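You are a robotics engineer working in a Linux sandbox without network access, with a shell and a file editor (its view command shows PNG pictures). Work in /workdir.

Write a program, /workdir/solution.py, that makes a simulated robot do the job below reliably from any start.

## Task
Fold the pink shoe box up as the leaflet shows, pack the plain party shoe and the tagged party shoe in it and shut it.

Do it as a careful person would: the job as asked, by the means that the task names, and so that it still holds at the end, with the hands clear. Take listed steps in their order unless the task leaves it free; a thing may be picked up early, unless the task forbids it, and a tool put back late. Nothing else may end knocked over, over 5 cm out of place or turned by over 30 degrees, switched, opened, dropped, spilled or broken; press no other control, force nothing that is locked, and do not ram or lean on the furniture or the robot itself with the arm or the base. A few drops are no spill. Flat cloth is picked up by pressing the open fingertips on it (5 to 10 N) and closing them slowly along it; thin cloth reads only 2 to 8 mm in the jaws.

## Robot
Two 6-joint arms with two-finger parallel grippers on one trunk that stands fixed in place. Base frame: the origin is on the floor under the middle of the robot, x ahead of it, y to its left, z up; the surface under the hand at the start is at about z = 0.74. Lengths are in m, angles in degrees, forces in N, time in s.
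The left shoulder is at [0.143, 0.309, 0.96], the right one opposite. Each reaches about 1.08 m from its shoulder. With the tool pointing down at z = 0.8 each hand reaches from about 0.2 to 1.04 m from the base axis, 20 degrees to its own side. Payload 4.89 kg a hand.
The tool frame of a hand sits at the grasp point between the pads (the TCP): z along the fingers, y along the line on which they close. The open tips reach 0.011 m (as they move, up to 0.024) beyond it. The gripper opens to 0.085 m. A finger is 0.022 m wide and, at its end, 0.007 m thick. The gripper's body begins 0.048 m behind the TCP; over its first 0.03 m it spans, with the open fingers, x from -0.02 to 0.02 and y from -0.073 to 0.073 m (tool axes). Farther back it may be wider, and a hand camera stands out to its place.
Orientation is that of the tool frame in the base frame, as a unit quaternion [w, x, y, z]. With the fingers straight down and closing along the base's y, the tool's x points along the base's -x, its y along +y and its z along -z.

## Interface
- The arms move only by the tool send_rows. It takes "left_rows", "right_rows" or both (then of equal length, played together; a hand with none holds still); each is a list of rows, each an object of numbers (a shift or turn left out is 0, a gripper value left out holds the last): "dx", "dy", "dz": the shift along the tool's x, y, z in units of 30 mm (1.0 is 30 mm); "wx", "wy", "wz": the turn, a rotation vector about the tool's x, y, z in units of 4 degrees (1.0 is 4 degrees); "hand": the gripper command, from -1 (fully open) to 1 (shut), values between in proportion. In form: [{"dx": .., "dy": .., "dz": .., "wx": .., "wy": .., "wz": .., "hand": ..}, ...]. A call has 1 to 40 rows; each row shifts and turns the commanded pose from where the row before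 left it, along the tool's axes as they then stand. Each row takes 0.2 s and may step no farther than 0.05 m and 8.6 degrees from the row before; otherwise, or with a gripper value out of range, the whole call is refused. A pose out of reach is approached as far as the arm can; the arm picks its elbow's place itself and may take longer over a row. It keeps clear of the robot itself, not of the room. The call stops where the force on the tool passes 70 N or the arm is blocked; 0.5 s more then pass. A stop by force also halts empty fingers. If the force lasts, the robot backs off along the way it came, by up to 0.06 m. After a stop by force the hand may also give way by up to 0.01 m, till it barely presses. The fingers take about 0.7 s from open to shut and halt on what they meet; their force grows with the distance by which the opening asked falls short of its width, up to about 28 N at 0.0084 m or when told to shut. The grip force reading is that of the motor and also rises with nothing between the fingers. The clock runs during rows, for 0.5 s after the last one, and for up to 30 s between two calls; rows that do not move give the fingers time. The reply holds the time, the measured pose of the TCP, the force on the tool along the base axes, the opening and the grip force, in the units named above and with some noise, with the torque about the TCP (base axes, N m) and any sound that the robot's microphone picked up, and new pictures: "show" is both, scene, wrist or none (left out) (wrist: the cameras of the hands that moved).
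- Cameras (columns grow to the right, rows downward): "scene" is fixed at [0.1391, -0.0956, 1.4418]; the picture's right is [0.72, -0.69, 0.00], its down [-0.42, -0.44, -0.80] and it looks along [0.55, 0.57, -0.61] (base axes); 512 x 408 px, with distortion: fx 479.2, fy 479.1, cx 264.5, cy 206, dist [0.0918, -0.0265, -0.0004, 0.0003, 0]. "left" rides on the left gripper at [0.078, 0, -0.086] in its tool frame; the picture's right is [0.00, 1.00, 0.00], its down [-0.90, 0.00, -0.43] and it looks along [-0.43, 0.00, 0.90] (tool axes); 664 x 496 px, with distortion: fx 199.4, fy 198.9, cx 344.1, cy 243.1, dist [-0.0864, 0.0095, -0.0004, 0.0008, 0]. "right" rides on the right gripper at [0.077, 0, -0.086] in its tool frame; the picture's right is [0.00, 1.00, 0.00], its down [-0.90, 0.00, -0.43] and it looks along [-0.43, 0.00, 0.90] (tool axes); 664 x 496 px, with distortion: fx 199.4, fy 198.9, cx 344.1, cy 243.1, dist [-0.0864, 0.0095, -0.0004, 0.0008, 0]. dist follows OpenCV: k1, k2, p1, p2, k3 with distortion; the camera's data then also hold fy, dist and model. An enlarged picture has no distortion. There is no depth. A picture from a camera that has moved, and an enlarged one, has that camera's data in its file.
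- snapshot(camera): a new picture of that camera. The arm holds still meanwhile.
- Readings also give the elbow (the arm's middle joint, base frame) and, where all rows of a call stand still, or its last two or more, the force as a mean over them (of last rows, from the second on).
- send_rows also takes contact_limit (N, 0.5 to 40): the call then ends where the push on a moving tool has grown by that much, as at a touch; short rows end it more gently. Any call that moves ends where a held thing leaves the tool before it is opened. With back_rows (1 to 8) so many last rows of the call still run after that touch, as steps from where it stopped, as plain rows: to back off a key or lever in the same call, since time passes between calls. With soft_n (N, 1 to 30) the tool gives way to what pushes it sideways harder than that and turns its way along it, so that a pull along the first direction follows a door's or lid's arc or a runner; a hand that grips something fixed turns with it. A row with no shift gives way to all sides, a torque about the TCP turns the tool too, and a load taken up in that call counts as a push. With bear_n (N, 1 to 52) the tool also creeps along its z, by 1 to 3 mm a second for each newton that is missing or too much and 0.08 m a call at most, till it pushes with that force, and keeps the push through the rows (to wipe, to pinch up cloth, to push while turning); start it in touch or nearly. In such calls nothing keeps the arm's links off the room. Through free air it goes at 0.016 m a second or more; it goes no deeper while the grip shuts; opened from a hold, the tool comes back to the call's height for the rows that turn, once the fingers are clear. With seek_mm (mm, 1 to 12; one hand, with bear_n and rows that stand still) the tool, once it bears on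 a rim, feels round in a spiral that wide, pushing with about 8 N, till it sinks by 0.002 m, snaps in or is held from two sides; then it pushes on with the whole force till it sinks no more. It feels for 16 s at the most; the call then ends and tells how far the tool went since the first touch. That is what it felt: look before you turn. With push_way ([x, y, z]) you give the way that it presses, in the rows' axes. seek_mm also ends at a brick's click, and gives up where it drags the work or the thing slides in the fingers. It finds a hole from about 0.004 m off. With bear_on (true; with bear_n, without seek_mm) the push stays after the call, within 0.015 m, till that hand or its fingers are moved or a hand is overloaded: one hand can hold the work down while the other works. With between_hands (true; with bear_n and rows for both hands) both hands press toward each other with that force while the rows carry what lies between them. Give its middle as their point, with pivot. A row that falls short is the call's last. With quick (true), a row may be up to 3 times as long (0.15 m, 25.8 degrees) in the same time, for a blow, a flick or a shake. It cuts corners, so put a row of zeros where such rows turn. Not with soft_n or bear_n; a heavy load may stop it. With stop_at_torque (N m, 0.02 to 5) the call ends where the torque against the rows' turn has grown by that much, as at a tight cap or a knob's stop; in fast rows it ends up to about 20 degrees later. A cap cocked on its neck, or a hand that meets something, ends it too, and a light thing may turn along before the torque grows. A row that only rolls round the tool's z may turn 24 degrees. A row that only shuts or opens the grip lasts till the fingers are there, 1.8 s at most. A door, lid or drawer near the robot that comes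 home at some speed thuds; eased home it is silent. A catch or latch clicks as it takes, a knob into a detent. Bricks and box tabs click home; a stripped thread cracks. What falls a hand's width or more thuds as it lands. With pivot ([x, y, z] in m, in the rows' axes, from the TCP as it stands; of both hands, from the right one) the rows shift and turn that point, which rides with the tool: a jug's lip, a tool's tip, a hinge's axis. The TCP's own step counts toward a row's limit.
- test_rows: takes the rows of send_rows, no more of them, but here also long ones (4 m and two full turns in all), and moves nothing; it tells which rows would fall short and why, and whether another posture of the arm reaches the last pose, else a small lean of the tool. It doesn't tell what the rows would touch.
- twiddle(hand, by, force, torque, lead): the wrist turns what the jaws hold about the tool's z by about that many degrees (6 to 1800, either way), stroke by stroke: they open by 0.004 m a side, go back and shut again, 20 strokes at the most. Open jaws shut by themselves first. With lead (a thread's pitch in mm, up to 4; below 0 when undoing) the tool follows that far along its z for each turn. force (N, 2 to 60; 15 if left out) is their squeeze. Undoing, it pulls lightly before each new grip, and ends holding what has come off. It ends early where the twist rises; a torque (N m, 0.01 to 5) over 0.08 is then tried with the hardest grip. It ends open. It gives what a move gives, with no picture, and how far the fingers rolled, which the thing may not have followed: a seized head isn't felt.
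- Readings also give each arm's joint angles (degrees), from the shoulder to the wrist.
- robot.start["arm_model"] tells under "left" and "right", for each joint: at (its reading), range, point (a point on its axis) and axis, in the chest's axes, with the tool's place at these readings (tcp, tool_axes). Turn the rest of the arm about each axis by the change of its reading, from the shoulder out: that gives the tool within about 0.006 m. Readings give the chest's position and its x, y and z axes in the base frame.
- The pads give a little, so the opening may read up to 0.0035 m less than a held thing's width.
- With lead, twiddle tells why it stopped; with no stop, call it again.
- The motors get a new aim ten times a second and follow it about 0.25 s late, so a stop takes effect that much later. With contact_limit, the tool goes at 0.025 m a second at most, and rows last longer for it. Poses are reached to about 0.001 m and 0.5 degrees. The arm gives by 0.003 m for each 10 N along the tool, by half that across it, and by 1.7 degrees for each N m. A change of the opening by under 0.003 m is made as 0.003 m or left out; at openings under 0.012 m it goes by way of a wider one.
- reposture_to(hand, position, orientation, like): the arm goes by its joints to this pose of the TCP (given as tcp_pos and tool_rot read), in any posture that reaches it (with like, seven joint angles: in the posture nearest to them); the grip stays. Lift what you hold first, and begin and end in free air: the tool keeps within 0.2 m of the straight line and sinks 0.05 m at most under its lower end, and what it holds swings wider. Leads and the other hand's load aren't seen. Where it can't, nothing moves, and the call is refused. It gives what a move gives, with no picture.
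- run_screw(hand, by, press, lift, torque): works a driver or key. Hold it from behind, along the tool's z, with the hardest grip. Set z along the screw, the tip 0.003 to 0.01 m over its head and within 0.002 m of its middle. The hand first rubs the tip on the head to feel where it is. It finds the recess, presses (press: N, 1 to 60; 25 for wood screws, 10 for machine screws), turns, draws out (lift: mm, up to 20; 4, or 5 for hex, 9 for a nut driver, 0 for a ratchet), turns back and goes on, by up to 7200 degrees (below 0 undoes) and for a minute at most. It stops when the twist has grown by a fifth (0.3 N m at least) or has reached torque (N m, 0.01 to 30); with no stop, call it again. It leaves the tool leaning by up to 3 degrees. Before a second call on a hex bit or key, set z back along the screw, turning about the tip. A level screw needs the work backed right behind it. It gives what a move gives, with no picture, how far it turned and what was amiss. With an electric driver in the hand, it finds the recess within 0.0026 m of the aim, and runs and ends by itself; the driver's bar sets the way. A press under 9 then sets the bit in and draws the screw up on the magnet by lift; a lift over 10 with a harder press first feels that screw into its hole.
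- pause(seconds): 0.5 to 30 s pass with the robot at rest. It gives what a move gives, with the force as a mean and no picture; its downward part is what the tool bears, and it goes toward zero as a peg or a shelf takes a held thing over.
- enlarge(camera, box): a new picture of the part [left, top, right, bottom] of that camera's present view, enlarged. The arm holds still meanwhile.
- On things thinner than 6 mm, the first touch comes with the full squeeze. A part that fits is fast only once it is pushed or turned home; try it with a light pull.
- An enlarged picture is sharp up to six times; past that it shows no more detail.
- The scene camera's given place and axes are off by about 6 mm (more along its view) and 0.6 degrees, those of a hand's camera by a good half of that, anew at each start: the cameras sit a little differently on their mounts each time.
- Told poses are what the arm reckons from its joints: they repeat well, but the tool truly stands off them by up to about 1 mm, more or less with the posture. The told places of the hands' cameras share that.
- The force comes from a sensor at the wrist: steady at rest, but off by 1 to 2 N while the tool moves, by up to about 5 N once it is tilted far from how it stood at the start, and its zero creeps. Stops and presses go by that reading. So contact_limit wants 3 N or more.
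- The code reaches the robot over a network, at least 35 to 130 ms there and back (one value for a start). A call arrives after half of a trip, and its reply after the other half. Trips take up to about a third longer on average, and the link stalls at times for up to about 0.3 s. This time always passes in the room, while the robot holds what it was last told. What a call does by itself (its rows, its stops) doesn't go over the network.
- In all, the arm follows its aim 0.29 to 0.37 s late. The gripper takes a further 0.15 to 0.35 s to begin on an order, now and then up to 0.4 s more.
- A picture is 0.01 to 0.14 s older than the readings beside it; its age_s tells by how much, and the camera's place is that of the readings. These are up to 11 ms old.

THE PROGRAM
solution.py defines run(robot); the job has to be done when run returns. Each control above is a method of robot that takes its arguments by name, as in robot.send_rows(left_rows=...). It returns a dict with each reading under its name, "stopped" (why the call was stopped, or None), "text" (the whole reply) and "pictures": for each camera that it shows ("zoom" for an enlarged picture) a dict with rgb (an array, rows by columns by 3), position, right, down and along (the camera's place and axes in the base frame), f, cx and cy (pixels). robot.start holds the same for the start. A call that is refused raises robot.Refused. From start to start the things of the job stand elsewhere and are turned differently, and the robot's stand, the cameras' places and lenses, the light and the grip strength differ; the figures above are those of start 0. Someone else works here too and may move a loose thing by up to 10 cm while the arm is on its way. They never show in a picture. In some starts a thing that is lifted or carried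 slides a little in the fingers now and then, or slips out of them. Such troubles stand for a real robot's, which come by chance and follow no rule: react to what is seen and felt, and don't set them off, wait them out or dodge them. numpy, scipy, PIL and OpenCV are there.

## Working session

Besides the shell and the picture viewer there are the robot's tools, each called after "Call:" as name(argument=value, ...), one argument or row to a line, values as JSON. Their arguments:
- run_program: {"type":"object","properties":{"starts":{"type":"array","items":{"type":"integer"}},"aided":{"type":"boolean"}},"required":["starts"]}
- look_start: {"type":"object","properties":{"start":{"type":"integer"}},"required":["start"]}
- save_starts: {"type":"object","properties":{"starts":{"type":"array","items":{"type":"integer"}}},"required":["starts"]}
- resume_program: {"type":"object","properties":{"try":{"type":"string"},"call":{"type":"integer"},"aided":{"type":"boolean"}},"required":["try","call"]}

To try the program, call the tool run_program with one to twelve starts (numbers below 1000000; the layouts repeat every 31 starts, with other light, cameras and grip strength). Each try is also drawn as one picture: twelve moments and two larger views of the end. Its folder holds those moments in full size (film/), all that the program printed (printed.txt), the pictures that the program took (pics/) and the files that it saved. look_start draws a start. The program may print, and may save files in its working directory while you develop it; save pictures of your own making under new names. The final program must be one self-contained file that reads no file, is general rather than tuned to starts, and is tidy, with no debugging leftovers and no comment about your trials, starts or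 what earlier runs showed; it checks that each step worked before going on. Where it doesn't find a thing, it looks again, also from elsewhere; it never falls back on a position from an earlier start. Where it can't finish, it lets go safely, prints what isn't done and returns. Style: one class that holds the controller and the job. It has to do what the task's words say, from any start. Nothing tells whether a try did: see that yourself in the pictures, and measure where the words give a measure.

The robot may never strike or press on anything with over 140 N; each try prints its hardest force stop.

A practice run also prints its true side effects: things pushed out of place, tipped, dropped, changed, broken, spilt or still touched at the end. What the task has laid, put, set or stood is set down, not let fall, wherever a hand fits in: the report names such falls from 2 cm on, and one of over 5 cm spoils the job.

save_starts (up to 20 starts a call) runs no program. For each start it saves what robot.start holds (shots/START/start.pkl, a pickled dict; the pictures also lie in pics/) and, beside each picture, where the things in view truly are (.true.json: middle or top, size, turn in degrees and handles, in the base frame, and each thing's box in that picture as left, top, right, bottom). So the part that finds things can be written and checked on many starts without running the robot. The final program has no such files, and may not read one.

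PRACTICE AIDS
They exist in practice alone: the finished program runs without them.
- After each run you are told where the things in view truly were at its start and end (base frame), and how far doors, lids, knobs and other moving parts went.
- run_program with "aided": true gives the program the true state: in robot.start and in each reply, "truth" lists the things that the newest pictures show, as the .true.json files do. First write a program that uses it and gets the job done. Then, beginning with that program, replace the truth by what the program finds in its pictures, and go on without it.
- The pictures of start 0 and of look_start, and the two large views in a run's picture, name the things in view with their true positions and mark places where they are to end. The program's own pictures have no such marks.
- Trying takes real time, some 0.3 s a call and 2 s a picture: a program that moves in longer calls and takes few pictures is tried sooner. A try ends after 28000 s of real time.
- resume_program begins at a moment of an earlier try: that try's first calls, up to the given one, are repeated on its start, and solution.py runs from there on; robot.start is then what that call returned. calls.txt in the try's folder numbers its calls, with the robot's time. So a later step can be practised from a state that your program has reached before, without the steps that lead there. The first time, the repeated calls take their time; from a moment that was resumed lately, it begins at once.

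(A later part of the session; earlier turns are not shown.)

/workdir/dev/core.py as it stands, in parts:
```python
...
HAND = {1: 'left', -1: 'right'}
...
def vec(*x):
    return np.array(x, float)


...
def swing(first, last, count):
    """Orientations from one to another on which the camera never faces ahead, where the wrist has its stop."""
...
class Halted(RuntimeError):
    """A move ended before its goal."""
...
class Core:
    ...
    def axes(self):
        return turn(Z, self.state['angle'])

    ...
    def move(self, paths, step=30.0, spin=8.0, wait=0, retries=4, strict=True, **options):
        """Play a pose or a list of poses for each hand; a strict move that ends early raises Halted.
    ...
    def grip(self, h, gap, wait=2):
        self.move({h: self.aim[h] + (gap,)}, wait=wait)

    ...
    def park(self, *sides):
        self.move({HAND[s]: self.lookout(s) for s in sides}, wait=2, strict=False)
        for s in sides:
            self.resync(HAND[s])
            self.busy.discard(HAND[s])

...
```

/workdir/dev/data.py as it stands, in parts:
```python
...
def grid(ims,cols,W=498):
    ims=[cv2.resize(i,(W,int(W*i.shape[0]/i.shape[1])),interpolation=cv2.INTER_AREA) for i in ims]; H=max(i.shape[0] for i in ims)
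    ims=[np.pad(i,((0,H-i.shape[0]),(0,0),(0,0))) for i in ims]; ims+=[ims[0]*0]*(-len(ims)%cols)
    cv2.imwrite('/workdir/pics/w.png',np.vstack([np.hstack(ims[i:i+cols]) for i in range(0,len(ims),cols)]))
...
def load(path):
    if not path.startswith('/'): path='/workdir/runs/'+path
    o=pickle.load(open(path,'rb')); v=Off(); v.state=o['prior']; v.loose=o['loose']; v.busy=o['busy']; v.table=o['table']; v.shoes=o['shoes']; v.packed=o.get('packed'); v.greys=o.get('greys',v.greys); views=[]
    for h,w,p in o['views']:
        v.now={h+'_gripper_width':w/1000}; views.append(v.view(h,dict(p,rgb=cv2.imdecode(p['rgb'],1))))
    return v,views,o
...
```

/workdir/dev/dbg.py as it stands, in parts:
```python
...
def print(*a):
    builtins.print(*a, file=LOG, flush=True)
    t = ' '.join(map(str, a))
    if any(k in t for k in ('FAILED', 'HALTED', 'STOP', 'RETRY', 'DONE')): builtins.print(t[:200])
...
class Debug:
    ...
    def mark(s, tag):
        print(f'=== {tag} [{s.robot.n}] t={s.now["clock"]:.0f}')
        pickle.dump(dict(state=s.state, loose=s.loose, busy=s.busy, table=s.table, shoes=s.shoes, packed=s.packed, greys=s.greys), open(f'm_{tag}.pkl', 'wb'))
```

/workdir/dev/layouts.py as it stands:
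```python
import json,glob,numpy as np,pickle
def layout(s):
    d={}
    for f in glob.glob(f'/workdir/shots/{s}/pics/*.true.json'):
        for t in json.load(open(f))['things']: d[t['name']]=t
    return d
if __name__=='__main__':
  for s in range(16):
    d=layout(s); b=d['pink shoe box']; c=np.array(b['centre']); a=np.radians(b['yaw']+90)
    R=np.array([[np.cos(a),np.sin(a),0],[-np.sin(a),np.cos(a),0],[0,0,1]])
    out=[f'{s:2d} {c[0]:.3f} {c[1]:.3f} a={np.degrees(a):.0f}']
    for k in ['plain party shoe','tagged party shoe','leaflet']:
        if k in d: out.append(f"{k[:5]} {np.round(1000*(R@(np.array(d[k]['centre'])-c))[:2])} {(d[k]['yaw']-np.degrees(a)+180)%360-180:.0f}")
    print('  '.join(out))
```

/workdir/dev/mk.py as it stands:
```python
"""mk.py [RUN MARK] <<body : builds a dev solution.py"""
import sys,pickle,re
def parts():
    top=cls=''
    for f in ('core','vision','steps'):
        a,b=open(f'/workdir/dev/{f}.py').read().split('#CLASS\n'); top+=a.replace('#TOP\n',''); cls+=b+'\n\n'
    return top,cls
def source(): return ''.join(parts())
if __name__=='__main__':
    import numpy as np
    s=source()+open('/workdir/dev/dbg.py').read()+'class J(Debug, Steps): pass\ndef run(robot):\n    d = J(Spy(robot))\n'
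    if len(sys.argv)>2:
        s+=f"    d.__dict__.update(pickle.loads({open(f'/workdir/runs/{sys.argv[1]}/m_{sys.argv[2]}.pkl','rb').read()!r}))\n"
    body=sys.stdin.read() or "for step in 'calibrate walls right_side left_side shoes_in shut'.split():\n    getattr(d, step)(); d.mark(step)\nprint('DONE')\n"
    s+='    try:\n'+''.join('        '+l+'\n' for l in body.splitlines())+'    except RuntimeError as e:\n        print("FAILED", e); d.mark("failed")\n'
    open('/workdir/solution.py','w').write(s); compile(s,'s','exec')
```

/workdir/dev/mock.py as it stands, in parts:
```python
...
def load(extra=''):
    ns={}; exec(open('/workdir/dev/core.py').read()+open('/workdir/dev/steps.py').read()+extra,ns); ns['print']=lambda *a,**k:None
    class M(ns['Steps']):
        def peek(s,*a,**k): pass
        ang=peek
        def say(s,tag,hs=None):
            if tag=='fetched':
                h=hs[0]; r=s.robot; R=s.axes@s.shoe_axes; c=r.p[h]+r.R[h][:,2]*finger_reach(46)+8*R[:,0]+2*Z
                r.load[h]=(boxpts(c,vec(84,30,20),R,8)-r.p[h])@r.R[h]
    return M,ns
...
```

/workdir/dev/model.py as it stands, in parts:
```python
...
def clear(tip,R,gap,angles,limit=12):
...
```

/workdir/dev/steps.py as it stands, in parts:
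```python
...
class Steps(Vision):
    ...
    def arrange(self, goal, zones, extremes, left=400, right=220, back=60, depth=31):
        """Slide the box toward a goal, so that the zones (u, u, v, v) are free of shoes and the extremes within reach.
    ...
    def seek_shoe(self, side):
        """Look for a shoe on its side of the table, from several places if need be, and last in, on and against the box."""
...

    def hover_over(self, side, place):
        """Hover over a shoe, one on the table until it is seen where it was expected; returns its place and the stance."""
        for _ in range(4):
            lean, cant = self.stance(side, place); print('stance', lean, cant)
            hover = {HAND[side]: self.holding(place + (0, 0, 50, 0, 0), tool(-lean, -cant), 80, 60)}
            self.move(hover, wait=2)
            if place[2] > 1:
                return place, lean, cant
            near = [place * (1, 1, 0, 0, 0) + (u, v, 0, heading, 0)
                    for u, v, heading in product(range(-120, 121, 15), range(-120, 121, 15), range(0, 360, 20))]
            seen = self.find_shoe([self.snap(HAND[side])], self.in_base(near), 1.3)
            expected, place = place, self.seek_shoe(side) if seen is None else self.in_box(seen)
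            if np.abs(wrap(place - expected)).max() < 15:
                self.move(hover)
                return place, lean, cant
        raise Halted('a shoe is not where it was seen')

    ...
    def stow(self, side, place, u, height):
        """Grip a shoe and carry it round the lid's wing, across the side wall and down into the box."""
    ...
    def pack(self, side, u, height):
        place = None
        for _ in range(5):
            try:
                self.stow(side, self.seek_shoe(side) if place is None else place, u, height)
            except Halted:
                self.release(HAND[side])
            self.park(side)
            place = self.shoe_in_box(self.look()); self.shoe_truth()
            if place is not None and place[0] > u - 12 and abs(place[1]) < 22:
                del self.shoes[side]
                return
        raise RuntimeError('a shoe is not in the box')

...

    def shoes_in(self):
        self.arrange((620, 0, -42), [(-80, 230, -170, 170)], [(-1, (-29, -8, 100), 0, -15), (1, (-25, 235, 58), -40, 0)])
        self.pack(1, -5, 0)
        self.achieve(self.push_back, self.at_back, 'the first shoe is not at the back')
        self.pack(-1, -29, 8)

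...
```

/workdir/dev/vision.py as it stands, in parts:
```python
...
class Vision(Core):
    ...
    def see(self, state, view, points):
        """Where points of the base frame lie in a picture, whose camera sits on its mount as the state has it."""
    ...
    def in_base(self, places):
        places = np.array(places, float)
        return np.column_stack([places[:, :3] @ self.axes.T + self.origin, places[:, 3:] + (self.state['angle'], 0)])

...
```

Call:
resume_program(
  try="072_start62",
  call=250,
  aided=true,
)

```text
start 62: the program ran to its end; ended at 721 s after 54 calls; force stops 0; side effects: none; picture: runs/073_start62/film.png
truly, at the start (base frame, m): pink shoe box middle [0.549, 0.478, 0.741], turned -88.0 degrees; plain party shoe middle [0.742, 0.73, 0.76], turned 25.0 degrees; pink shoe box inside top [0.553, 0.478, 0.743], turned -88.0 degrees; tagged party shoe middle [0.647, 0.184, 0.76], turned 17.0 degrees; pink shoe box left front ear middle [0.444, 0.61, 0.741], turned to -0.0 degrees (shut 90.0, open 0.0); pink shoe box left outer wall middle [0.543, 0.618, 0.741], turned to 0.0 degrees (shut 90.0, open 0.0); pink shoe box left wall top middle [0.542, 0.652, 0.741], turned to 0.0 degrees (shut 90.0, open 0.0); pink shoe box left inner wall middle [0.541, 0.687, 0.741], turned to 0.0 degrees (shut 90.0, open 0.0); pink shoe box front wall middle [0.448, 0.474, 0.741], turned to 0.0 degrees (shut 90.0, open 0.0); pink shoe box right inner wall middle [0.557, 0.269, 0.741], turned to 0.0 degrees (shut 90.0, open 0.0); pink shoe box left back ear middle [0.643, 0.617, 0.741], turned to 0.0 degrees (shut 90.0, open 0.0); pink shoe box right wall top middle [0.555, 0.303, 0.741], turned to 0.0 degrees (shut 90.0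, open 0.0); leather sole middle [0.775, -0.055, 0.782], turned 180.0 degrees; sole rest middle [0.775, -0.03, 0.77], turned -180.0 degrees; steel shank middle [0.815, 0.023, 0.779], turned 180.0 degrees; pink shoe box right outer wall middle [0.554, 0.338, 0.741], turned to 0.0 degrees (shut 90.0, open 0.0)
truly, at the end (base frame, m): pink shoe box middle [0.639, 0.244, 0.741], turned -114.0 degrees; pink shoe box right wall top middle [0.596, 0.148, 0.805], turned to 87.0 degrees (shut 90.0, open 0.0); pink shoe box left wall top middle [0.682, 0.34, 0.805], turned to 87.0 degrees (shut 90.0, open 0.0); pink shoe box right lid wing middle [0.598, 0.156, 0.779], turned to 88.5 degrees (shut 90.0, open 0.0); pink shoe box left lid wing middle [0.678, 0.334, 0.78], turned to 87.9 degrees (shut 90.0, open 0.0); pink shoe box right outer wall middle [0.595, 0.145, 0.773], turned to 89.6 degrees (shut 90.0, open 0.0); pink shoe box right inner wall middle [0.597, 0.151, 0.774], turned to 92.8 degrees (shut 90.0, open 0.0); pink shoe box left outer wall middle [0.683, 0.343, 0.773], turned to 89.6 degrees (shut 90.0, open 0.0); pink shoe box left inner wall middle [0.681, 0.337, 0.774], turned to 93.4 degrees (shut 90.0, open 0.0); pink shoe box lid middle [0.639, 0.244, 0.803], turned to 89.9 degrees (shut 90.0, open 0.0); pink shoe box tuck flap middle [0.578, 0.271, 0.774], turned to 89.7 degrees (shut 90.0, open 0.0); pink shoe box front wall middle [0.576, 0.273, 0.773], turned to 89.1 degrees (shut 90.0, open 0.0); pink shoe box back wall middle [0.701, 0.216, 0.773], turned to 91.2 degrees (shut 90.0, open 0.0); leather sole middle [0.775, -0.055, 0.782], turned 180.0 degrees; steel shank middle [0.815, 0.023, 0.779], turned 180.0 degrees; sole rest middle [0.775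, -0.03, 0.77], turned -180.0 degrees
truly, parts that move: pink shoe box left front ear turns from 90 (shut) to 0 (open) degrees: -0 at the start, -32.4 to 159.7 on the way, 89.6 at the end; pink shoe box left outer wall turns from 90 (shut) to 0 (open) degrees: 0 at the start, -0.1 to 90.6 on the way, 89.6 at the end; pink shoe box left wall top turns from 90 (shut) to 0 (open) degrees: 0 at the start, -0.8 to 91.6 on the way, 87 at the end; pink shoe box left inner wall turns from 90 (shut) to 0 (open) degrees: 0 at the start, 0 to 132.8 on the way, 93.4 at the end; pink shoe box front wall turns from 90 (shut) to 0 (open) degrees: 0 at the start, 0 to 148 on the way, 89.1 at the end; pink shoe box right inner wall turns from 90 (shut) to 0 (open) degrees: 0 at the start, -0.1 to 120.9 on the way, 92.8 at the end; pink shoe box left back ear turns from 90 (shut) to 0 (open) degrees: 0 at the start, -52.1 to 158.4 on the way, 89.6 at the end; pink shoe box right wall top turns from 90 (shut) to 0 (open) degrees: 0 at the start, -0.1 to 90.8 on the way, 87 at the end
DONE
```

```bash
cd /workdir; grep -n -B2 -A8 "HALTED.*left the tool" runs/06[0-5]*/log.txt | cut -c1-230 | head -50
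```

```text
runs/063_start6/log.txt-62-[235] shoe 2.16 [ 151. -214.9 0. ] 13 ERRtagge[ 2.3 -0.1 0. ] 1 t0
runs/063_start6/log.txt-63-[237] fetched |r [ 143 -217 18] F[ 0 -0 0] w45.6
runs/063_start6/log.txt:64:[239] HALTED |r [ 46 -250 29] F[ 1 -0 1] w34.0 STOP in row 6 (right hand): the held thing left the tool; the commanded pose is now the measured one
runs/063_start6/log.txt-65-[244] look 532/618 min0.77 d[ 0.1 -0.2] ERR[-0.5 -0.3] -0.5
runs/063_start6/log.txt-66-[244] shoe 0.42 [ 10.4 -22.6 2.6] -48 ERRplain[ 25.5 -27.2 -0.4] 34 t0
runs/063_start6/log.txt-67-[246] shoe 2.18 [ 88.8 -243.1 0. ] 7 ERRtagge[1.9 0.2 0. ] 1 t0
runs/063_start6/log.txt-68-[248] shoe 2.14 [ 88.8 -243.1 0. ] 7 ERRtagge[1.9 0.2 0. ] 1 t0
runs/063_start6/log.txt-69-[250] fetched |r [ 80 -244 18] F[ 0 -0 1] w45.2
runs/063_start6/log.txt-70-[254] down |r [-29 -9 28] F[ 0 -0 -0] w45.2
runs/063_start6/log.txt-71-[259] look 594/689 min0.81 d[-1.8 -0.1] ERR[-0.2 -0. ] 0.2
runs/063_start6/log.txt-72-[259] shoe 1.39 [-31.5 -1.7 2.6] 90 ERRplain[ -1.7 -65.1 -0.4] 171 t0 ERRtagge[-1.2 1.7 -0.4] 0 t0
--
runs/064_start11/log.txt-50-[205] shoe 1.85 [157.8 246.2 0. ] -40 ERRplain[1.2 2.6 0. ] -1 t0
runs/064_start11/log.txt-51-[207] fetched |l [151 252 17] F[-1 1 -1] w42.9
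runs/064_start11/log.txt:52:[209] HALTED |l [ 73 254 29] F[0 1 0] w33.6 STOP in row 5 (left hand): the held thing left the tool; the commanded pose is now the measured one
runs/064_start11/log.txt-53-    : [0.3919, 0.372, 1.221] | right_tcp_pos: [0.5065, -0.1329, 1.038] | right_tool_rot: [0.118, 0.358, 0.925, -0.043] | right_force: [-0.4, 0.5, 0.7] | right_ft_torque: [-0.04, -0.05, 0.04] | right_gri
runs/064_start11/log.txt-54-[214] look 609/672 min0.89 d[-0.4 0.1] ERR[0.2 1.5] -0.4
runs/064_start11/log.txt-55-[214] shoe -0.09 [ 16.5 -48.4 2.6] -56
runs/064_start11/log.txt-56-[216] shoe 1.84 [ 94.8 248.3 0. ] -17 ERRplain[0.1 2.9 0. ] -1 t0
runs/064_start11/log.txt-57-[218] shoe 1.83 [ 93.6 252.6 0. ] -14 ERRplain[-2.3 6.7 0. ] 2 t0
runs/064_start11/log.txt-58-[220] fetched |l [ 86 254 18] F[-1 -0 2] w43.2
runs/064_start11/log.txt-59-[224] down |l [-6 8 21] F[-1 1 3] w43.2
runs/064_start11/log.txt-60-[229] look 606/672 min0.90 d[ 0.3 -0. ] ERR[-0.2 0.7] -0.4
--
runs/064_start15/log.txt-73-[257] shoe 1.32 [ 165.6 -158.2 0. ] -71 ERRplain[-8.3 8.8 -3. ] 2 t0 ERRtagge[ 46.7 -57.4 -34. ] -160 t23
runs/064_start15/log.txt-74-[259] fetched |r [ 164 -150 27] F[-3 -1 19] w53.9 err[0 1 8]
runs/064_start15/log.txt:75:[261] HALTED |r [ -12 -242 46] F[ 0 0 -0] w0.0 STOP in row 12 (right hand): the held thing left the tool; the commanded pose is now the measured one
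runs/064_start15/log.txt-76-    , -0.1032, 0.8101] | right_tool_rot: [0.0, 0.294, 0.956, -0.002] | right_force: [0.4, 0.3, -0.3] | right_ft_torque: [-0.02, 0.02, -0.05] | right_gripper_width: 0.0 | right_gripper_force: 32.2 | righ
runs/064_start15/log.txt-77-[266] look 46/54 min0.00 d[476.3 -40.8] ERR[464.2 243.5] -80.5
runs/064_start15/log.txt-78-[266] look 46/479 min0.07 d[ 30.1 -214.3] ERR[18. 70.] -68.4 L=-57(6)
runs/064_start15/log.txt-79-[270] look 12/12 min0.00 d[511.8 -59.2] ERR[499.7 225.1] -61.6
runs/064_start15/log.txt-80-[270] look 502/682 min0.56 d[ 13.1 -283.4] ERR[1. 1.] 0.4
runs/064_start15/log.txt-81-[270] shoe -0.51 [ 68.3 271.5 2.6] -48
runs/064_start15/log.txt-82-[272] shoe 1.83 [13.1 7.3 0. ] -75 ERRplain[-3.6 4.4 -3. ] 3 t0 ERRtagge[ 31.2 -52.5 -34. ] -161 t23
runs/064_start15/log.txt-83-[274] shoe 1.54 [ 1.8 123.2 0. ] -67 ERRplain[ 0.3 1.5 -3. ] -3 t0 ERRtagge[ 21.4 -52.2 -3. ] -171 t0
```

```bash
cd /workdir; grep -E "===|fetched|down|spread" runs/070_start33/log.txt | cut -c1-100; cat > dev/drop.sh <<'EOF'
# drop.sh RUN MARK HAND FRACTION : lets the shoe go once at a point of the carry
python3 /workdir/dev/mk.py $1 $2 <<EOT
todo = ['$3']
def carry(h, path):
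    if h in todo:
        todo.clear(); k = int($4); f = $4 - k
        p = path[k][0] + f * (path[min(k + 1, len(path) - 1)][0] - path[k][0])
        R = swing(path[k][1], path[min(k + 1, len(path) - 1)][1], 20)[round(20 * f)].as_matrix()
        d.move({h: path[:k + 1] + [(p, R, 0)]}, step=20, retries=0); d.grip(h, 56, 1); d.grip(h, 0, 3)
        raise Halted('test')
    d.move({h: path}, step=20, wait=2, retries=0)
d.carry = carry
d.shoes_in(); d.mark('shoes_in'); print('DONE')
EOT
EOF
sh dev/drop.sh 070_start33 left_side left 2.0
```

```text
=== calibrate [17] t=33
=== walls [84] t=209
=== right_side [138] t=353
=== left_side [194] t=502
[213] fetched |l [282 192 18] F[-0 1 -0] w39.1
[218] down |l [-5 6 23] F[ 1 0 -0] w39.1 STOP in row 10 (left hand): the force on the tool changed b
[228] spread |l [-17 0 18] F[-1 0 3] w62.9
[241] fetched |r [ 192 -313 18] F[-0 1 -0] w45.2
[246] down |r [-29 -7 28] F[ 0 1 -1] w45.2
=== shoes_in [251] t=608
=== shut [305] t=732
```

Call:
resume_program(
  try="070_start33",
  call=194,
  aided=true,
)

```text
start 33: the program ran to its end; ended at 617 s after 84 calls; force stops 0; side effects: party shoe left was dropped, not set down; plain party shoe was let fall 8 cm into its place; picture: runs/074_start33/film.png
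truly, at the start (base frame, m): pink shoe box middle [0.627, -0.085, 0.741], turned -129.0 degrees; plain party shoe middle [0.966, -0.06, 0.76], turned -65.0 degrees; pink shoe box inside top [0.63, -0.087, 0.743], turned -129.0 degrees; tagged party shoe middle [0.564, -0.384, 0.76], turned -53.0 degrees; pink shoe box left front ear middle [0.637, 0.083, 0.741], turned to -0.0 degrees (shut 90.0, open 0.0); pink shoe box front wall middle [0.55, -0.021, 0.741], turned to 0.0 degrees (shut 90.0, open 0.0); pink shoe box left outer wall middle [0.716, 0.023, 0.741], turned to 0.0 degrees (shut 90.0, open 0.0); pink shoe box left wall top middle [0.739, 0.05, 0.741], turned to 0.0 degrees (shut 90.0, open 0.0); pink shoe box right lid wing middle [0.706, -0.306, 0.741], turned to 0.0 degrees (shut 90.0, open 0.0); steel shank middle [0.486, -0.595, 0.779], turned 135.0 degrees; pink shoe box left inner wall middle [0.76, 0.077, 0.741], turned to 0.0 degrees (shut 90.0, open 0.0); pink shoe box right back ear middle [0.618, -0.253, 0.741], turned to 0.0 degrees (shut 90.0, open 0.0); pink shoe box right inner wall middle [0.494, -0.246, 0.741], turned to 0.0 degrees (shut 90.0, open 0.0); pink shoe box right wall top middle [0.516, -0.22, 0.741], turned to 0.0 degrees (shut 90.0, open 0.0); pink shoe box right front ear middle [0.464, -0.127, 0.741], turned to -0.0 degrees (shut 90.0, open 0.0); leather sole middle [0.403, -0.623, 0.782], turned 135.0 degrees
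truly, at the end (base frame, m): pink shoe box middle [0.621, -0.007, 0.741], turned -132.0 degrees; plain party shoe middle [0.701, 0.137, 0.76], turned -48.0 degrees; pink shoe box inside top [0.624, -0.01, 0.743], turned -132.0 degrees; tagged party shoe middle [0.564, -0.384, 0.76], turned -53.0 degrees; pink shoe box right lid wing middle [0.593, -0.144, 0.874], turned to 0.7 degrees (shut 90.0, open 0.0); pink shoe box tuck flap middle [0.674, -0.054, 0.967], turned to 1.1 degrees (shut 90.0, open 0.0); pink shoe box left lid wing middle [0.754, 0.036, 0.874], turned to 0.7 degrees (shut 90.0, open 0.0); pink shoe box right wall top middle [0.551, -0.085, 0.805], turned to 85.7 degrees (shut 90.0, open 0.0); pink shoe box left wall top middle [0.691, 0.071, 0.804], turned to 91.7 degrees (shut 90.0, open 0.0); pink shoe box lid middle [0.674, -0.054, 0.872], turned to -0.0 degrees (shut 90.0, open 0.0); pink shoe box right outer wall middle [0.549, -0.088, 0.773], turned to 89.6 degrees (shut 90.0, open 0.0); pink shoe box right inner wall middle [0.554, -0.082, 0.774], turned to 93.6 degrees (shut 90.0, open 0.0); pink shoe box left front ear middle [0.663, 0.097, 0.772], turned to 89.6 degrees (shut 90.0, open 0.0); pink shoe box left outer wall middle [0.694, 0.074, 0.773], turned to 89.6 degrees (shut 90.0, open 0.0); pink shoe box left inner wall middle [0.689, 0.069, 0.773], turned to 87.6 degrees (shut 90.0, open 0.0); pink shoe box front wall middle [0.57, 0.039, 0.773], turned to 89.9 degrees (shut 90.0, open 0.0)
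truly, parts that move: pink shoe box left front ear turns from 90 (shut) to 0 (open) degrees: -0 at the start, -50.5 to 159.3 on the way, 89.6 at the end; pink shoe box front wall turns from 90 (shut) to 0 (open) degrees: 0 at the start, 0 to 152.5 on the way, 89.9 at the end; pink shoe box left outer wall turns from 90 (shut) to 0 (open) degrees: 0 at the start, 0 to 90.5 on the way, 89.6 at the end; pink shoe box left wall top turns from 90 (shut) to 0 (open) degrees: 0 at the start, -0.8 to 93.2 on the way, 91.7 at the end; pink shoe box right lid wing turns from 90 (shut) to 0 (open) degrees: 0 at the start, 0 to 2.5 on the way, 0.7 at the end; pink shoe box left inner wall turns from 90 (shut) to 0 (open) degrees: 0 at the start, 0 to 133 on the way, 87.6 at the end; pink shoe box right back ear turns from 90 (shut) to 0 (open) degrees: 0 at the start, -62.8 to 154 on the way, 89.6 at the end; pink shoe box right inner wall turns from 90 (shut) to 0 (open) degrees: 0 at the start, 0 to 124.5 on the way, 93.6 at the end
[37] HALTED |l [-45 162 57] F[-0 -0 2] w80.9 STOP in row 4 (left hand): the force on the tool changed by as much as was asked; the commanded pose now lies on the row's line, as far along as the tool g
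[51] HALTED |l [-45 163 57] F[ 0 -1 2] w80.9 STOP in row 4 (left hand): the force on the tool changed by as much as was asked; the commanded pose now lies on the row's line, as far along as the tool g
[65] HALTED |l [-43 163 58] F[-0 -1 1] w80.3 STOP in row 4 (left hand): the force on the tool changed by as much as was asked; the commanded pose now lies on the row's line, as far along as the tool g
[79] HALTED |l [-43 161 58] F[ 0 -0 0] w80.0 STOP in row 4 (left hand): the force on the tool changed by as much as was asked; the commanded pose now lies on the row's line, as far along as the tool g
FAILED a shoe is not in the box
```

```bash
cd /workdir/dev; python3 - <<'EOF'
s=open('steps.py').read()
s=s.replace("""                self.stow(side, self.seek_shoe(side) if place is None else place, u, height)
""","""                self.stow(side, self.free_shoe(side) if place is None else place, u, height)
""")
s=s.replace("""    def hover_over(self""","""    def make_room(self):
        self.arrange((620, 0, -42), [(-80, 230, -170, 170)], [(-1, (-29, -8, 100), 0, -15), (1, (-25, 235, 58), -40, 0)])

    def free_shoe(self, side):
        \"\"\"Find a shoe; where it lies against the outside of the box, draw the box away from it.\"\"\"
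        place = self.seek_shoe(side)
        if place[0] > 110 or not 112 < abs(place[1]) < 195:
            return place
        self.shoes[side] = self.in_base([place])[0]
        self.park(side)
        self.make_room()
        return self.seek_shoe(side)

    def hover_over(self""")
s=s.replace("""    def shoes_in(self):
        self.arrange((620, 0, -42), [(-80, 230, -170, 170)], [(-1, (-29, -8, 100), 0, -15), (1, (-25, 235, 58), -40, 0)])
""","""    def shoes_in(self):
        self.make_room()
""")
open('steps.py','w').write(s)
EOF
cd ..; sh dev/drop.sh 070_start33 left_side left 2.0
```

```text
(no output)
```

Call:
resume_program(
  try="070_start33",
  call=194,
  aided=true,
)

```text
start 33: the program ran to its end; ended at 661 s after 92 calls; force stops 0; side effects: none; picture: runs/075_start33/film.png
truly, at the start (base frame, m): pink shoe box middle [0.627, -0.085, 0.741], turned -129.0 degrees; plain party shoe middle [0.966, -0.06, 0.76], turned -65.0 degrees; pink shoe box inside top [0.63, -0.087, 0.743], turned -129.0 degrees; tagged party shoe middle [0.564, -0.384, 0.76], turned -53.0 degrees; pink shoe box left front ear middle [0.637, 0.083, 0.741], turned to -0.0 degrees (shut 90.0, open 0.0); pink shoe box front wall middle [0.55, -0.021, 0.741], turned to 0.0 degrees (shut 90.0, open 0.0); pink shoe box left outer wall middle [0.716, 0.023, 0.741], turned to 0.0 degrees (shut 90.0, open 0.0); pink shoe box left wall top middle [0.739, 0.05, 0.741], turned to 0.0 degrees (shut 90.0, open 0.0); pink shoe box right lid wing middle [0.706, -0.306, 0.741], turned to 0.0 degrees (shut 90.0, open 0.0); steel shank middle [0.486, -0.595, 0.779], turned 135.0 degrees; pink shoe box left inner wall middle [0.76, 0.077, 0.741],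 turned to 0.0 degrees (shut 90.0, open 0.0); pink shoe box right back ear middle [0.618, -0.253, 0.741], turned to 0.0 degrees (shut 90.0, open 0.0); pink shoe box right inner wall middle [0.494, -0.246, 0.741], turned to 0.0 degrees (shut 90.0, open 0.0); pink shoe box right wall top middle [0.516, -0.22, 0.741], turned to 0.0 degrees (shut 90.0, open 0.0); pink shoe box right front ear middle [0.464, -0.127, 0.741], turned to -0.0 degrees (shut 90.0, open 0.0); leather sole middle [0.403, -0.623, 0.782], turned 135.0 degrees
truly, at the end (base frame, m): pink shoe box middle [0.601, -0.036, 0.741], turned -131.0 degrees; plain party shoe middle [0.627, -0.059, 0.763], turned -125.0 degrees; pink shoe box inside top [0.604, -0.039, 0.743], turned -131.0 degrees; tagged party shoe middle [0.578, -0.015, 0.763], turned 47.0 degrees; pink shoe box right lid wing middle [0.573, -0.172, 0.874], turned to 0.7 degrees (shut 90.0, open 0.0); pink shoe box tuck flap middle [0.653, -0.081, 0.967], turned to 1.1 degrees (shut 90.0, open 0.0); pink shoe box left lid wing middle [0.733, 0.009, 0.874], turned to 0.7 degrees (shut 90.0, open 0.0); pink shoe box right wall top middle [0.532, -0.115, 0.805], turned to 85.3 degrees (shut 90.0, open 0.0); pink shoe box lid middle [0.653, -0.082, 0.872], turned to 0.4 degrees (shut 90.0, open 0.0); pink shoe box left wall top middle [0.671, 0.043, 0.804], turned to 91.6 degrees (shut 90.0, open 0.0); pink shoe box right outer wall middle [0.53, -0.118, 0.773], turned to 89.6 degrees (shut 90.0, open 0.0); pink shoe box right inner wall middle [0.534, -0.112, 0.774], turned to 94.0 degrees (shut 90.0, open 0.0); pink shoe box left front ear middle [0.642, 0.068, 0.772], turned to 89.6 degrees (shut 90.0, open 0.0); pink shoe box left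 outer wall middle [0.673, 0.045, 0.773], turned to 89.6 degrees (shut 90.0, open 0.0); pink shoe box left inner wall middle [0.668, 0.04, 0.773], turned to 87.8 degrees (shut 90.0, open 0.0); pink shoe box front wall middle [0.549, 0.01, 0.773], turned to 89.1 degrees (shut 90.0, open 0.0)
truly, parts that move: pink shoe box left front ear turns from 90 (shut) to 0 (open) degrees: -0 at the start, -0 to 89.9 on the way, 89.6 at the end; pink shoe box front wall turns from 90 (shut) to 0 (open) degrees: 0 at the start, 0 to 89.9 on the way, 89.1 at the end; pink shoe box left outer wall turns from 90 (shut) to 0 (open) degrees: 0 at the start, 0 to 89.6 on the way, 89.6 at the end; pink shoe box left wall top turns from 90 (shut) to 0 (open) degrees: 0 at the start, 0 to 92.1 on the way, 91.6 at the end; pink shoe box right lid wing turns from 90 (shut) to 0 (open) degrees: 0 at the start, 0 to 0.7 on the way, 0.7 at the end; pink shoe box left inner wall turns from 90 (shut) to 0 (open) degrees: 0 at the start, 0 to 87.8 on the way, 87.8 at the end; pink shoe box right back ear turns from 90 (shut) to 0 (open) degrees: 0 at the start, 0 to 89.6 on the way, 89.6 at the end; pink shoe box right inner wall turns from 90 (shut) to 0 (open) degrees: 0 at the start, 0 to 94 on the way, 94 at the end
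DONE
```

```bash
cd /workdir; cut -c1-170 $(ls -d runs/* | tail -1)/log.txt | grep -v " look "; sh dev/drop.sh 070_start33 left_side left 2.85
```

```text
arrange (620, 0, -42) [581.2 -39.  -20.7] -18.4 -> [620.2  -9.  -41.7] -0.1
arrange (620, 0, -42) [620.8  -7.8 -41.2] -0.1 -> [620.8  -7.8 -41.9] -0.0
[13] shoe 1.95 [295.3 187.6 0. -25.2 0. ] ERRplain[1.2 0. 0. ] -1 t0
stance 40 5
[15] shoe 1.71 [294.5 188. 0. -24.8 0. ] ERRplain[0.3 0.1 0. ] -1 t0
[19] fetched |l [287 191 18] F[-1 0 -3] w40.3
[28] shoe -0.17 [-25.7 43.8 2.6 116.2 0. ]
   S  plain[-42. 177.  20.] h7 t0 z[0.74, 0.78] tagge[ 205. -321.   20.] h-12 t0 z[0.74, 0.78]
[30] shoe 0.88 [451.1 118. 0. -2.8 0. ]
[32] shoe 1.89 [-41.7 176. 0. 8.4 0. ] ERRplain[ 0.1 -1.1 0. ] 1 t0
arrange (620, 0, -42) [621.   -7.9 -41.2] -24.4 -> [597.  -31.9 -41.2] -1.3
arrange (620, 0, -42) [598.2 -31.7 -40.7] -1.3 -> [598.2 -31.7 -40.7] -1.3
[46] shoe 0.88 [453.7 145.3 0. -2.5 0. ]
[48] shoe 1.95 [-39. 210.1 0. 7.9 0. ] ERRplain[-0.5 -0.2 0. ] 1 t0
stance 0 0
[50] shoe 1.90 [-39.5 211.3 0. 5.6 0. ] ERRplain[-0.8 1. 0. ] -1 t0
[54] fetched |l [-47 209 18] F[-0 0 3] w44.4
[59] down |l [-5 7 22] F[ 1 -0 0] w44.4
[64] shoe 1.69 [ -6.8 -0.5 2.6 -90. 0. ] ERRplain[-0. 1. -0.4] -1 t0
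   S  plain[-8. -1. 23.] h-89 t0 z[0.743, 0.783] tagge[ 203. -290.   20.] h-12 t0 z[0.74, 0.78]
[69] spread |l [-18 -1 20] F[-2 -0 5] w63.2 err[-1 -1 3]
[74] shoe 1.75 [ 34.8 0.8 2.6 -88.4 0. ] ERRplain[ 0.2 0.6 -0.4] -4 t0
[76] shoe 2.05 [ 196.4 -288.5 0. -10.8 0. ] ERRtagge[ 1.8 -0.2 0. ] 2 t0
stance 0 0
[78] shoe 2.06 [ 195.2 -287.6 0. -10.4 0. ] ERRtagge[0.5 0.5 0. ] 2 t0
[82] fetched |r [ 187 -286 17] F[-0 0 -0] w45.2
[87] down |r [-28 -7 28] F[-0 1 -1] w45.2
[92] shoe 1.39 [-29.9 -0.9 2.6 91. 0. ] ERRtagge[-2.6 -2. -0.4] 3 t0
   S  plain[34.  1. 23.] h-84 t0 z[0.743, 0.783] tagge[-32.   2.  23.] h88 t0 z[0.743, 0.783]
=== shoes_in [92] t=661
DONE
```

Call:
resume_program(
  try="070_start33",
  call=194,
  aided=true,
)

```text
start 33: the program ran to its end; ended at 594 s after 59 calls; force stops 0; side effects: none; picture: runs/076_start33/film.png
truly, at the start (base frame, m): pink shoe box middle [0.627, -0.085, 0.741], turned -129.0 degrees; plain party shoe middle [0.966, -0.06, 0.76], turned -65.0 degrees; pink shoe box inside top [0.63, -0.087, 0.743], turned -129.0 degrees; tagged party shoe middle [0.564, -0.384, 0.76], turned -53.0 degrees; pink shoe box left front ear middle [0.637, 0.083, 0.741], turned to -0.0 degrees (shut 90.0, open 0.0); pink shoe box front wall middle [0.55, -0.021, 0.741], turned to 0.0 degrees (shut 90.0, open 0.0); pink shoe box left outer wall middle [0.716, 0.023, 0.741], turned to 0.0 degrees (shut 90.0, open 0.0); pink shoe box left wall top middle [0.739, 0.05, 0.741], turned to 0.0 degrees (shut 90.0, open 0.0); pink shoe box right lid wing middle [0.706, -0.306, 0.741], turned to 0.0 degrees (shut 90.0, open 0.0); steel shank middle [0.486, -0.595, 0.779], turned 135.0 degrees; pink shoe box left inner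 wall middle [0.76, 0.077, 0.741], turned to 0.0 degrees (shut 90.0, open 0.0); pink shoe box right back ear middle [0.618, -0.253, 0.741], turned to 0.0 degrees (shut 90.0, open 0.0); pink shoe box right inner wall middle [0.494, -0.246, 0.741], turned to 0.0 degrees (shut 90.0, open 0.0); pink shoe box right wall top middle [0.516, -0.22, 0.741], turned to 0.0 degrees (shut 90.0, open 0.0); pink shoe box right front ear middle [0.464, -0.127, 0.741], turned to -0.0 degrees (shut 90.0, open 0.0); leather sole middle [0.403, -0.623, 0.782], turned 135.0 degrees
truly, at the end (base frame, m): pink shoe box middle [0.694, -0.104, 0.741], turned -139.0 degrees; plain party shoe middle [0.806, 0.115, 0.757], turned -56.0 degrees; pink shoe box inside top [0.696, -0.107, 0.743], turned -139.0 degrees; tagged party shoe middle [0.564, -0.384, 0.76], turned -53.0 degrees; pink shoe box right lid wing middle [0.648, -0.236, 0.874], turned to 0.7 degrees (shut 90.0, open 0.0); pink shoe box tuck flap middle [0.74, -0.158, 0.967], turned to 1.1 degrees (shut 90.0, open 0.0); pink shoe box left lid wing middle [0.831, -0.078, 0.874], turned to 0.7 degrees (shut 90.0, open 0.0); pink shoe box right wall top middle [0.614, -0.173, 0.805], turned to 85.6 degrees (shut 90.0, open 0.0); pink shoe box lid middle [0.74, -0.157, 0.872], turned to -0.2 degrees (shut 90.0, open 0.0); pink shoe box left wall top middle [0.773, -0.035, 0.804], turned to 91.5 degrees (shut 90.0, open 0.0); pink shoe box right outer wall middle [0.612, -0.175, 0.773], turned to 89.6 degrees (shut 90.0, open 0.0); pink shoe box left front ear middle [0.748, -0.007, 0.772], turned to 89.6 degrees (shut 90.0, open 0.0); pink shoe box right inner wall middle [0.617, -0.171, 0.774], turned to 93.7 degrees (shut 90.0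, open 0.0); pink shoe box left outer wall middle [0.776, -0.033, 0.773], turned to 89.6 degrees (shut 90.0, open 0.0); pink shoe box left inner wall middle [0.77, -0.038, 0.773], turned to 87.9 degrees (shut 90.0, open 0.0); pink shoe box front wall middle [0.648, -0.052, 0.773], turned to 89.8 degrees (shut 90.0, open 0.0)
truly, parts that move: pink shoe box left front ear turns from 90 (shut) to 0 (open) degrees: -0 at the start, -0 to 89.9 on the way, 89.6 at the end; pink shoe box front wall turns from 90 (shut) to 0 (open) degrees: 0 at the start, 0 to 89.9 on the way, 89.8 at the end; pink shoe box left outer wall turns from 90 (shut) to 0 (open) degrees: 0 at the start, 0 to 89.6 on the way, 89.6 at the end; pink shoe box left wall top turns from 90 (shut) to 0 (open) degrees: 0 at the start, 0 to 92.1 on the way, 91.5 at the end; pink shoe box right lid wing turns from 90 (shut) to 0 (open) degrees: 0 at the start, 0 to 0.7 on the way, 0.7 at the end; pink shoe box left inner wall turns from 90 (shut) to 0 (open) degrees: 0 at the start, 0 to 87.9 on the way, 87.9 at the end; pink shoe box right back ear turns from 90 (shut) to 0 (open) degrees: 0 at the start, 0 to 89.6 on the way, 89.6 at the end; pink shoe box right inner wall turns from 90 (shut) to 0 (open) degrees: 0 at the start, 0 to 93.7 on the way, 93.7 at the end
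FAILED a shoe cannot be found
```

```bash
cd /workdir; cut -c1-170 $(ls -d runs/* | tail -1)/log.txt | grep -v " look "
```

```text
arrange (620, 0, -42) [581.2 -39.  -20.7] -18.4 -> [620.2  -9.  -41.7] -0.1
arrange (620, 0, -42) [621.5  -8.2 -41.2] -0.1 -> [621.5  -8.2 -42. ] -0.1
[13] shoe 2.00 [294.4 187.4 0. -25.2 0. ] ERRplain[1.2 0. 0. ] -1 t0
stance 40 5
[15] shoe 1.74 [293.6 187.9 0. -24.8 0. ] ERRplain[0.3 0.1 0. ] -1 t0
[19] fetched |l [286 191 17] F[-1 1 -3] w40.3
[28] shoe -0.14 [ 6.4 25.5 2.6 61.4 0. ]
   S  plain[-28. 134.  71.] h-69 t43 z[0.736, 0.886] tagge[ 201. -319.   20.] h-12 t0 z[0.74, 0.78]
[30] shoe 0.88 [451.4 117.3 0. -3.9 0. ]
[32] shoe 1.54 [ -9.6 121. 0. -63.9 0. ]
arrange (620, 0, -42) [620.2 -11.3 -40.9] -358.7 -> [ 692.2 -104.3  -49.1] -15.4
arrange (620, 0, -42) [ 693.5 -105.4  -48.6] -15.3 -> [ 693.5 -105.4  -47.8] -15.3
[46] shoe 0.83 [264.8 122.8 0. -89. 0. ]
[48] shoe 0.83 [264.8 122.8 0. -89. 0. ]
[50] shoe 0.83 [264.8 122.8 0. -89. 0. ]
[59] shoe 0.55 [-102.5 183.7 22. 86.4 51.6] ERRplain[ -6.6 -32. 17.4] 94 t177
FAILED a shoe cannot be found
=== failed [59] t=594
```

```bash
cd /workdir/dev; cat data.py | sed -n 1,80p | cut -c1-220; ls ../runs/076_start33/*.pkl | tr '\n' ' '
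```

```text
import sys,pickle,glob; sys.path.insert(0,'/workdir/dev')
import numpy as np, cv2
from mk import source
from layouts import layout
NS={}; exec(source(),NS); globals().update({k:v for k,v in NS.items() if not k.startswith('__')})
np.set_printoptions(precision=1, suppress=True, linewidth=220)
def start(s): return pickle.load(open(f'/workdir/shots/{s}/start.pkl','rb'))
def grid(ims,cols,W=498):
    ims=[cv2.resize(i,(W,int(W*i.shape[0]/i.shape[1])),interpolation=cv2.INTER_AREA) for i in ims]; H=max(i.shape[0] for i in ims)
    ims=[np.pad(i,((0,H-i.shape[0]),(0,0),(0,0))) for i in ims]; ims+=[ims[0]*0]*(-len(ims)%cols)
    cv2.imwrite('/workdir/pics/w.png',np.vstack([np.hstack(ims[i:i+cols]) for i in range(0,len(ims),cols)]))
class Off(Steps):
    def __init__(s): s.greys={h:[] for h in HANDS}
    def move(s,*a,**k): pass
    def park(s,*a): pass
    def note(s,views,scans,state,counts): s.got=state; s.counts=counts
    def note_shoe(s,views,score,place): s.got=place; s.score=score
def load(path):
    if not path.startswith('/'): path='/workdir/runs/'+path
    o=pickle.load(open(path,'rb')); v=Off(); v.state=o['prior']; v.loose=o['loose']; v.busy=o['busy']; v.table=o['table']; v.shoes=o['shoes']; v.packed=o.get('packed'); v.greys=o.get('greys',v.greys); views=[]
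    for h,w,p in o['views']:
        v.now={h+'_gripper_width':w/1000}; views.append(v.view(h,dict(p,rgb=cv2.imdecode(p['rgb'],1))))
    return v,views,o
def draw(v,state,view,k=2,crop=True,dots=True,reach=3):
    im=cv2.resize(np.ascontiguousarray(view['rgb'][:,:,::-1]),None,fx=k,fy=k,interpolation=cv2.INTER_CUBIC)
    P,N,_=v.shape(state); px=v.faces(state,view,P,N)
    if dots:
        for p in px: cv2.circle(im,tuple(np.int32(((p+.5)*k-.5)*4)),3,(255,255,0),-1,shift=2)
        for p in v.match(state,view,reach)[1]: cv2.circle(im,tuple(np.int32(((p+.5)*k-.5)*4)),5,(0,255,0),-1,shift=2)
    if crop:
        lo=np.clip(px.min(0)-15,0,None); hi=np.minimum(px.max(0)+15,(664,400)); lo,hi=np.int32(lo*k),np.int32(hi*k); im=im[lo[1]:hi[1],lo[0]:hi[0]]
    return im
def abbr(n): return ''.join(w[0] for w in n.split()).upper()
def pic(v,run,name,width=0):
    import json
    c=json.load(open(f'/workdir/runs/{run}/pics/{name}.json')); h=name.split('_')[1]
    v.now={h+'_gripper_width':width/1000}
    return v.view(h,{**{k:c[k] for k in ('position','right','down','along','f','fy','cx','cy','dist')},'rgb':cv2.imread(f'/workdir/runs/{run}/pics/{name}.png')[:,:,::-1]})
def shoe_im(v,w,pl,k=4,r=70):
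    im=cv2.resize(np.ascontiguousarray(w['rgb'][:,:,::-1]),None,fx=k,fy=k,interpolation=cv2.INTER_CUBIC)
    im=np.uint8(255*(im/255)**.6)
    for c,P in zip(((0,255,0),(0,0,255),(255,255,0)),SHOE.values()):
        for q in v.shoe_pixels(w,pl[None],P)[0]: cv2.circle(im,tuple(np.int32((q+.5)*k)),2,c,-1)
    c=np.int32(v.see(v.state,w,pl[:3]+20*Z)*k); r*=k
    return np.pad(im,((r,r),(r,r),(0,0)))[c[1]:c[1]+2*r,c[0]:c[0]+2*r]
../runs/076_start33/b_003.pkl ../runs/076_start33/b_011.pkl ../runs/076_start33/b_028.pkl ../runs/076_start33/b_036.pkl ../runs/076_start33/b_044.pkl ../runs/076_start33/b_053.pkl ../runs/076_start33/m_failed.pkl ../runs/076_start33/s_013.pkl ../runs/076_start33/s_015.pkl ../runs/076_start33/s_028.pkl ../runs/076_start33/s_030.pkl ../runs/076_start33/s_032.pkl ../runs/076_start33/s_046.pkl ../runs/076_start33/s_048.pkl ../runs/076_start33/s_050.pkl ../runs/076_start33/s_059.pkl 
```

```bash
cd /workdir/dev; python3 - <<'EOF'
from data import *
ims=[]
def crop(v,w,c,r=75,k=3):
    im=cv2.resize(np.ascontiguousarray(w['rgb'][:,:,::-1]),None,fx=k,fy=k,interpolation=cv2.INTER_CUBIC)
    c=np.int32(v.see(v.state,w,c)*k); r*=k
    return np.pad(im,((r,r),(r,r),(0,0)))[c[1]:c[1]+2*r,c[0]:c[0]+2*r]
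for f in ('s_032','s_050'):
    v,views,o=load(f'076_start33/{f}.pkl'); c=1000*vec(*(o['things'].get('plain party shoe') or {'centre':(.806,.115,.757)})['centre'])
    ims+=[crop(v,w,c) for w in views[-2:]]
grid(ims,4,300)
EOF
```

```text
Traceback (most recent call last):
  File "<stdin>", line 10, in <module>
  File "/workdir/dev/data.py", line 9, in grid
    ims=[cv2.resize(i,(W,int(W*i.shape[0]/i.shape[1])),interpolation=cv2.INTER_AREA) for i in ims]; H=max(i.shape[0] for i in ims)
         ~~~~~~~~~~^^^^^^^^^^^^^^^^^^^^^^^^^^^^^^^^^^^^^^^^^^^^^^^^^^^^^^^^^^^^^^^^^
cv2.error: OpenCV(4.12.0) /io/opencv/modules/imgproc/src/resize.cpp:4208: error: (-215:Assertion failed) !ssize.empty() in function 'resize'
```

View /workdir/pics/w.png

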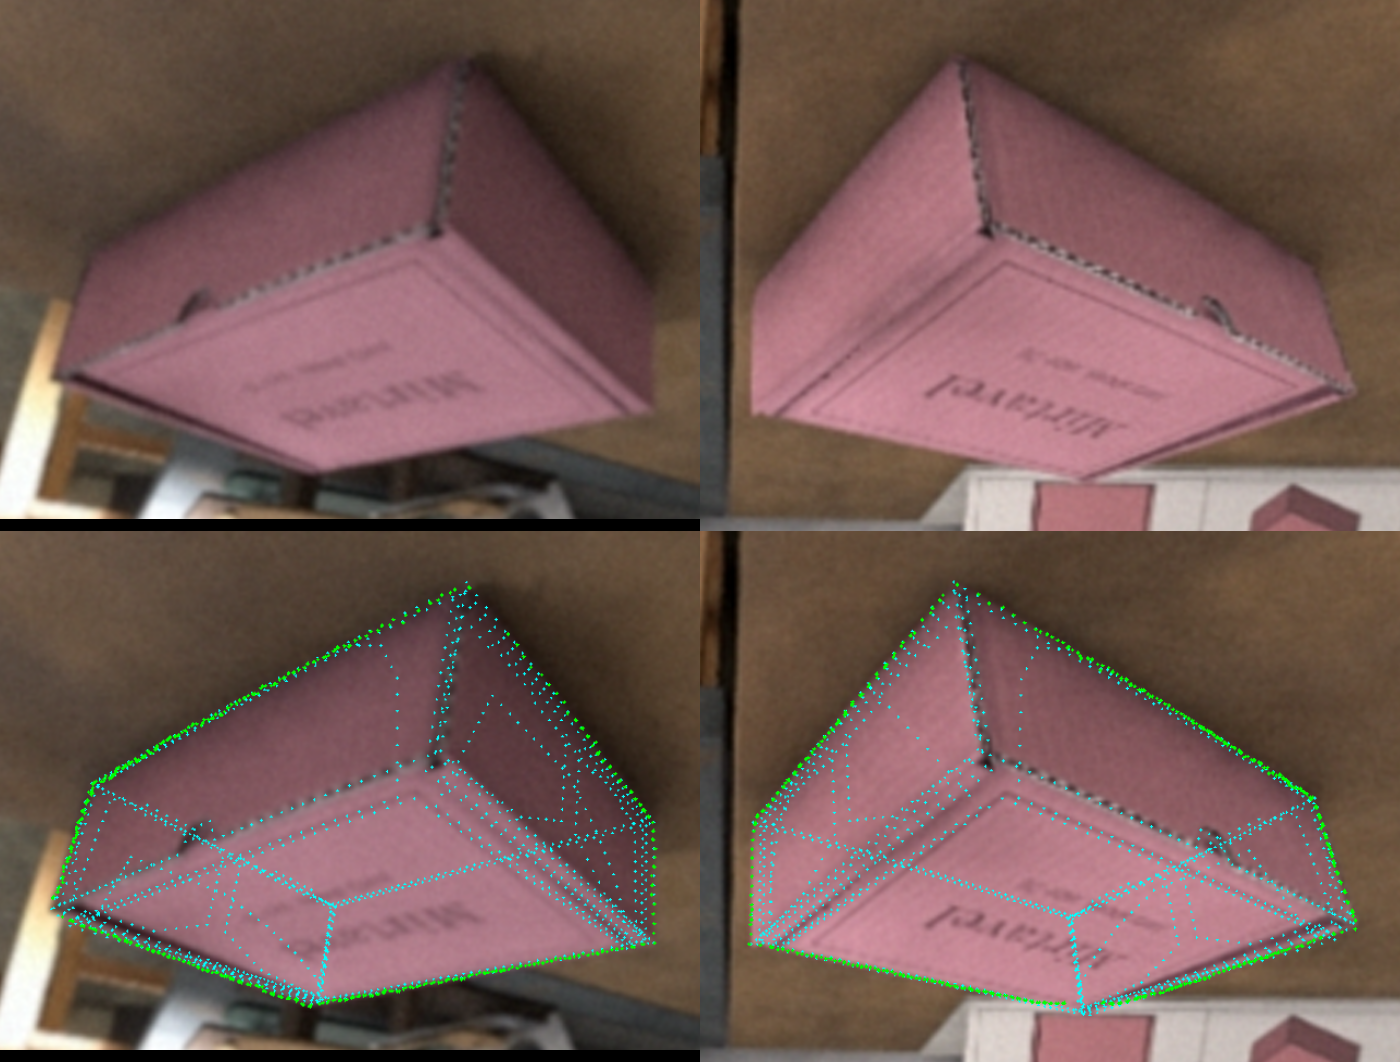

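```bash
cd /workdir/dev; python3 - <<'EOF'
from data import *
ims=[]
def crop(v,w,c,r=65,k=3):
    im=cv2.resize(np.ascontiguousarray(w['rgb'][:,:,::-1]),None,fx=k,fy=k,interpolation=cv2.INTER_CUBIC)
    c=np.int32(np.clip(v.see(v.state,w,c),0,(663,495))*k); r*=k
    return np.pad(im,((r,r),(r,r),(0,0)))[c[1]:c[1]+2*r,c[0]:c[0]+2*r]
for f,i in (('b_028',0),('s_032',1),('s_050',1),('s_059',0)):
    v,views,o=load(f'076_start33/{f}.pkl'); c=vec(806,115,757) if f>'s_04' else v.origin+v.axes@vec(-28,134,71)
    ims+=[crop(v,views[i],c)]
grid(ims,4,250)
EOF
```

```text
(no output)
```

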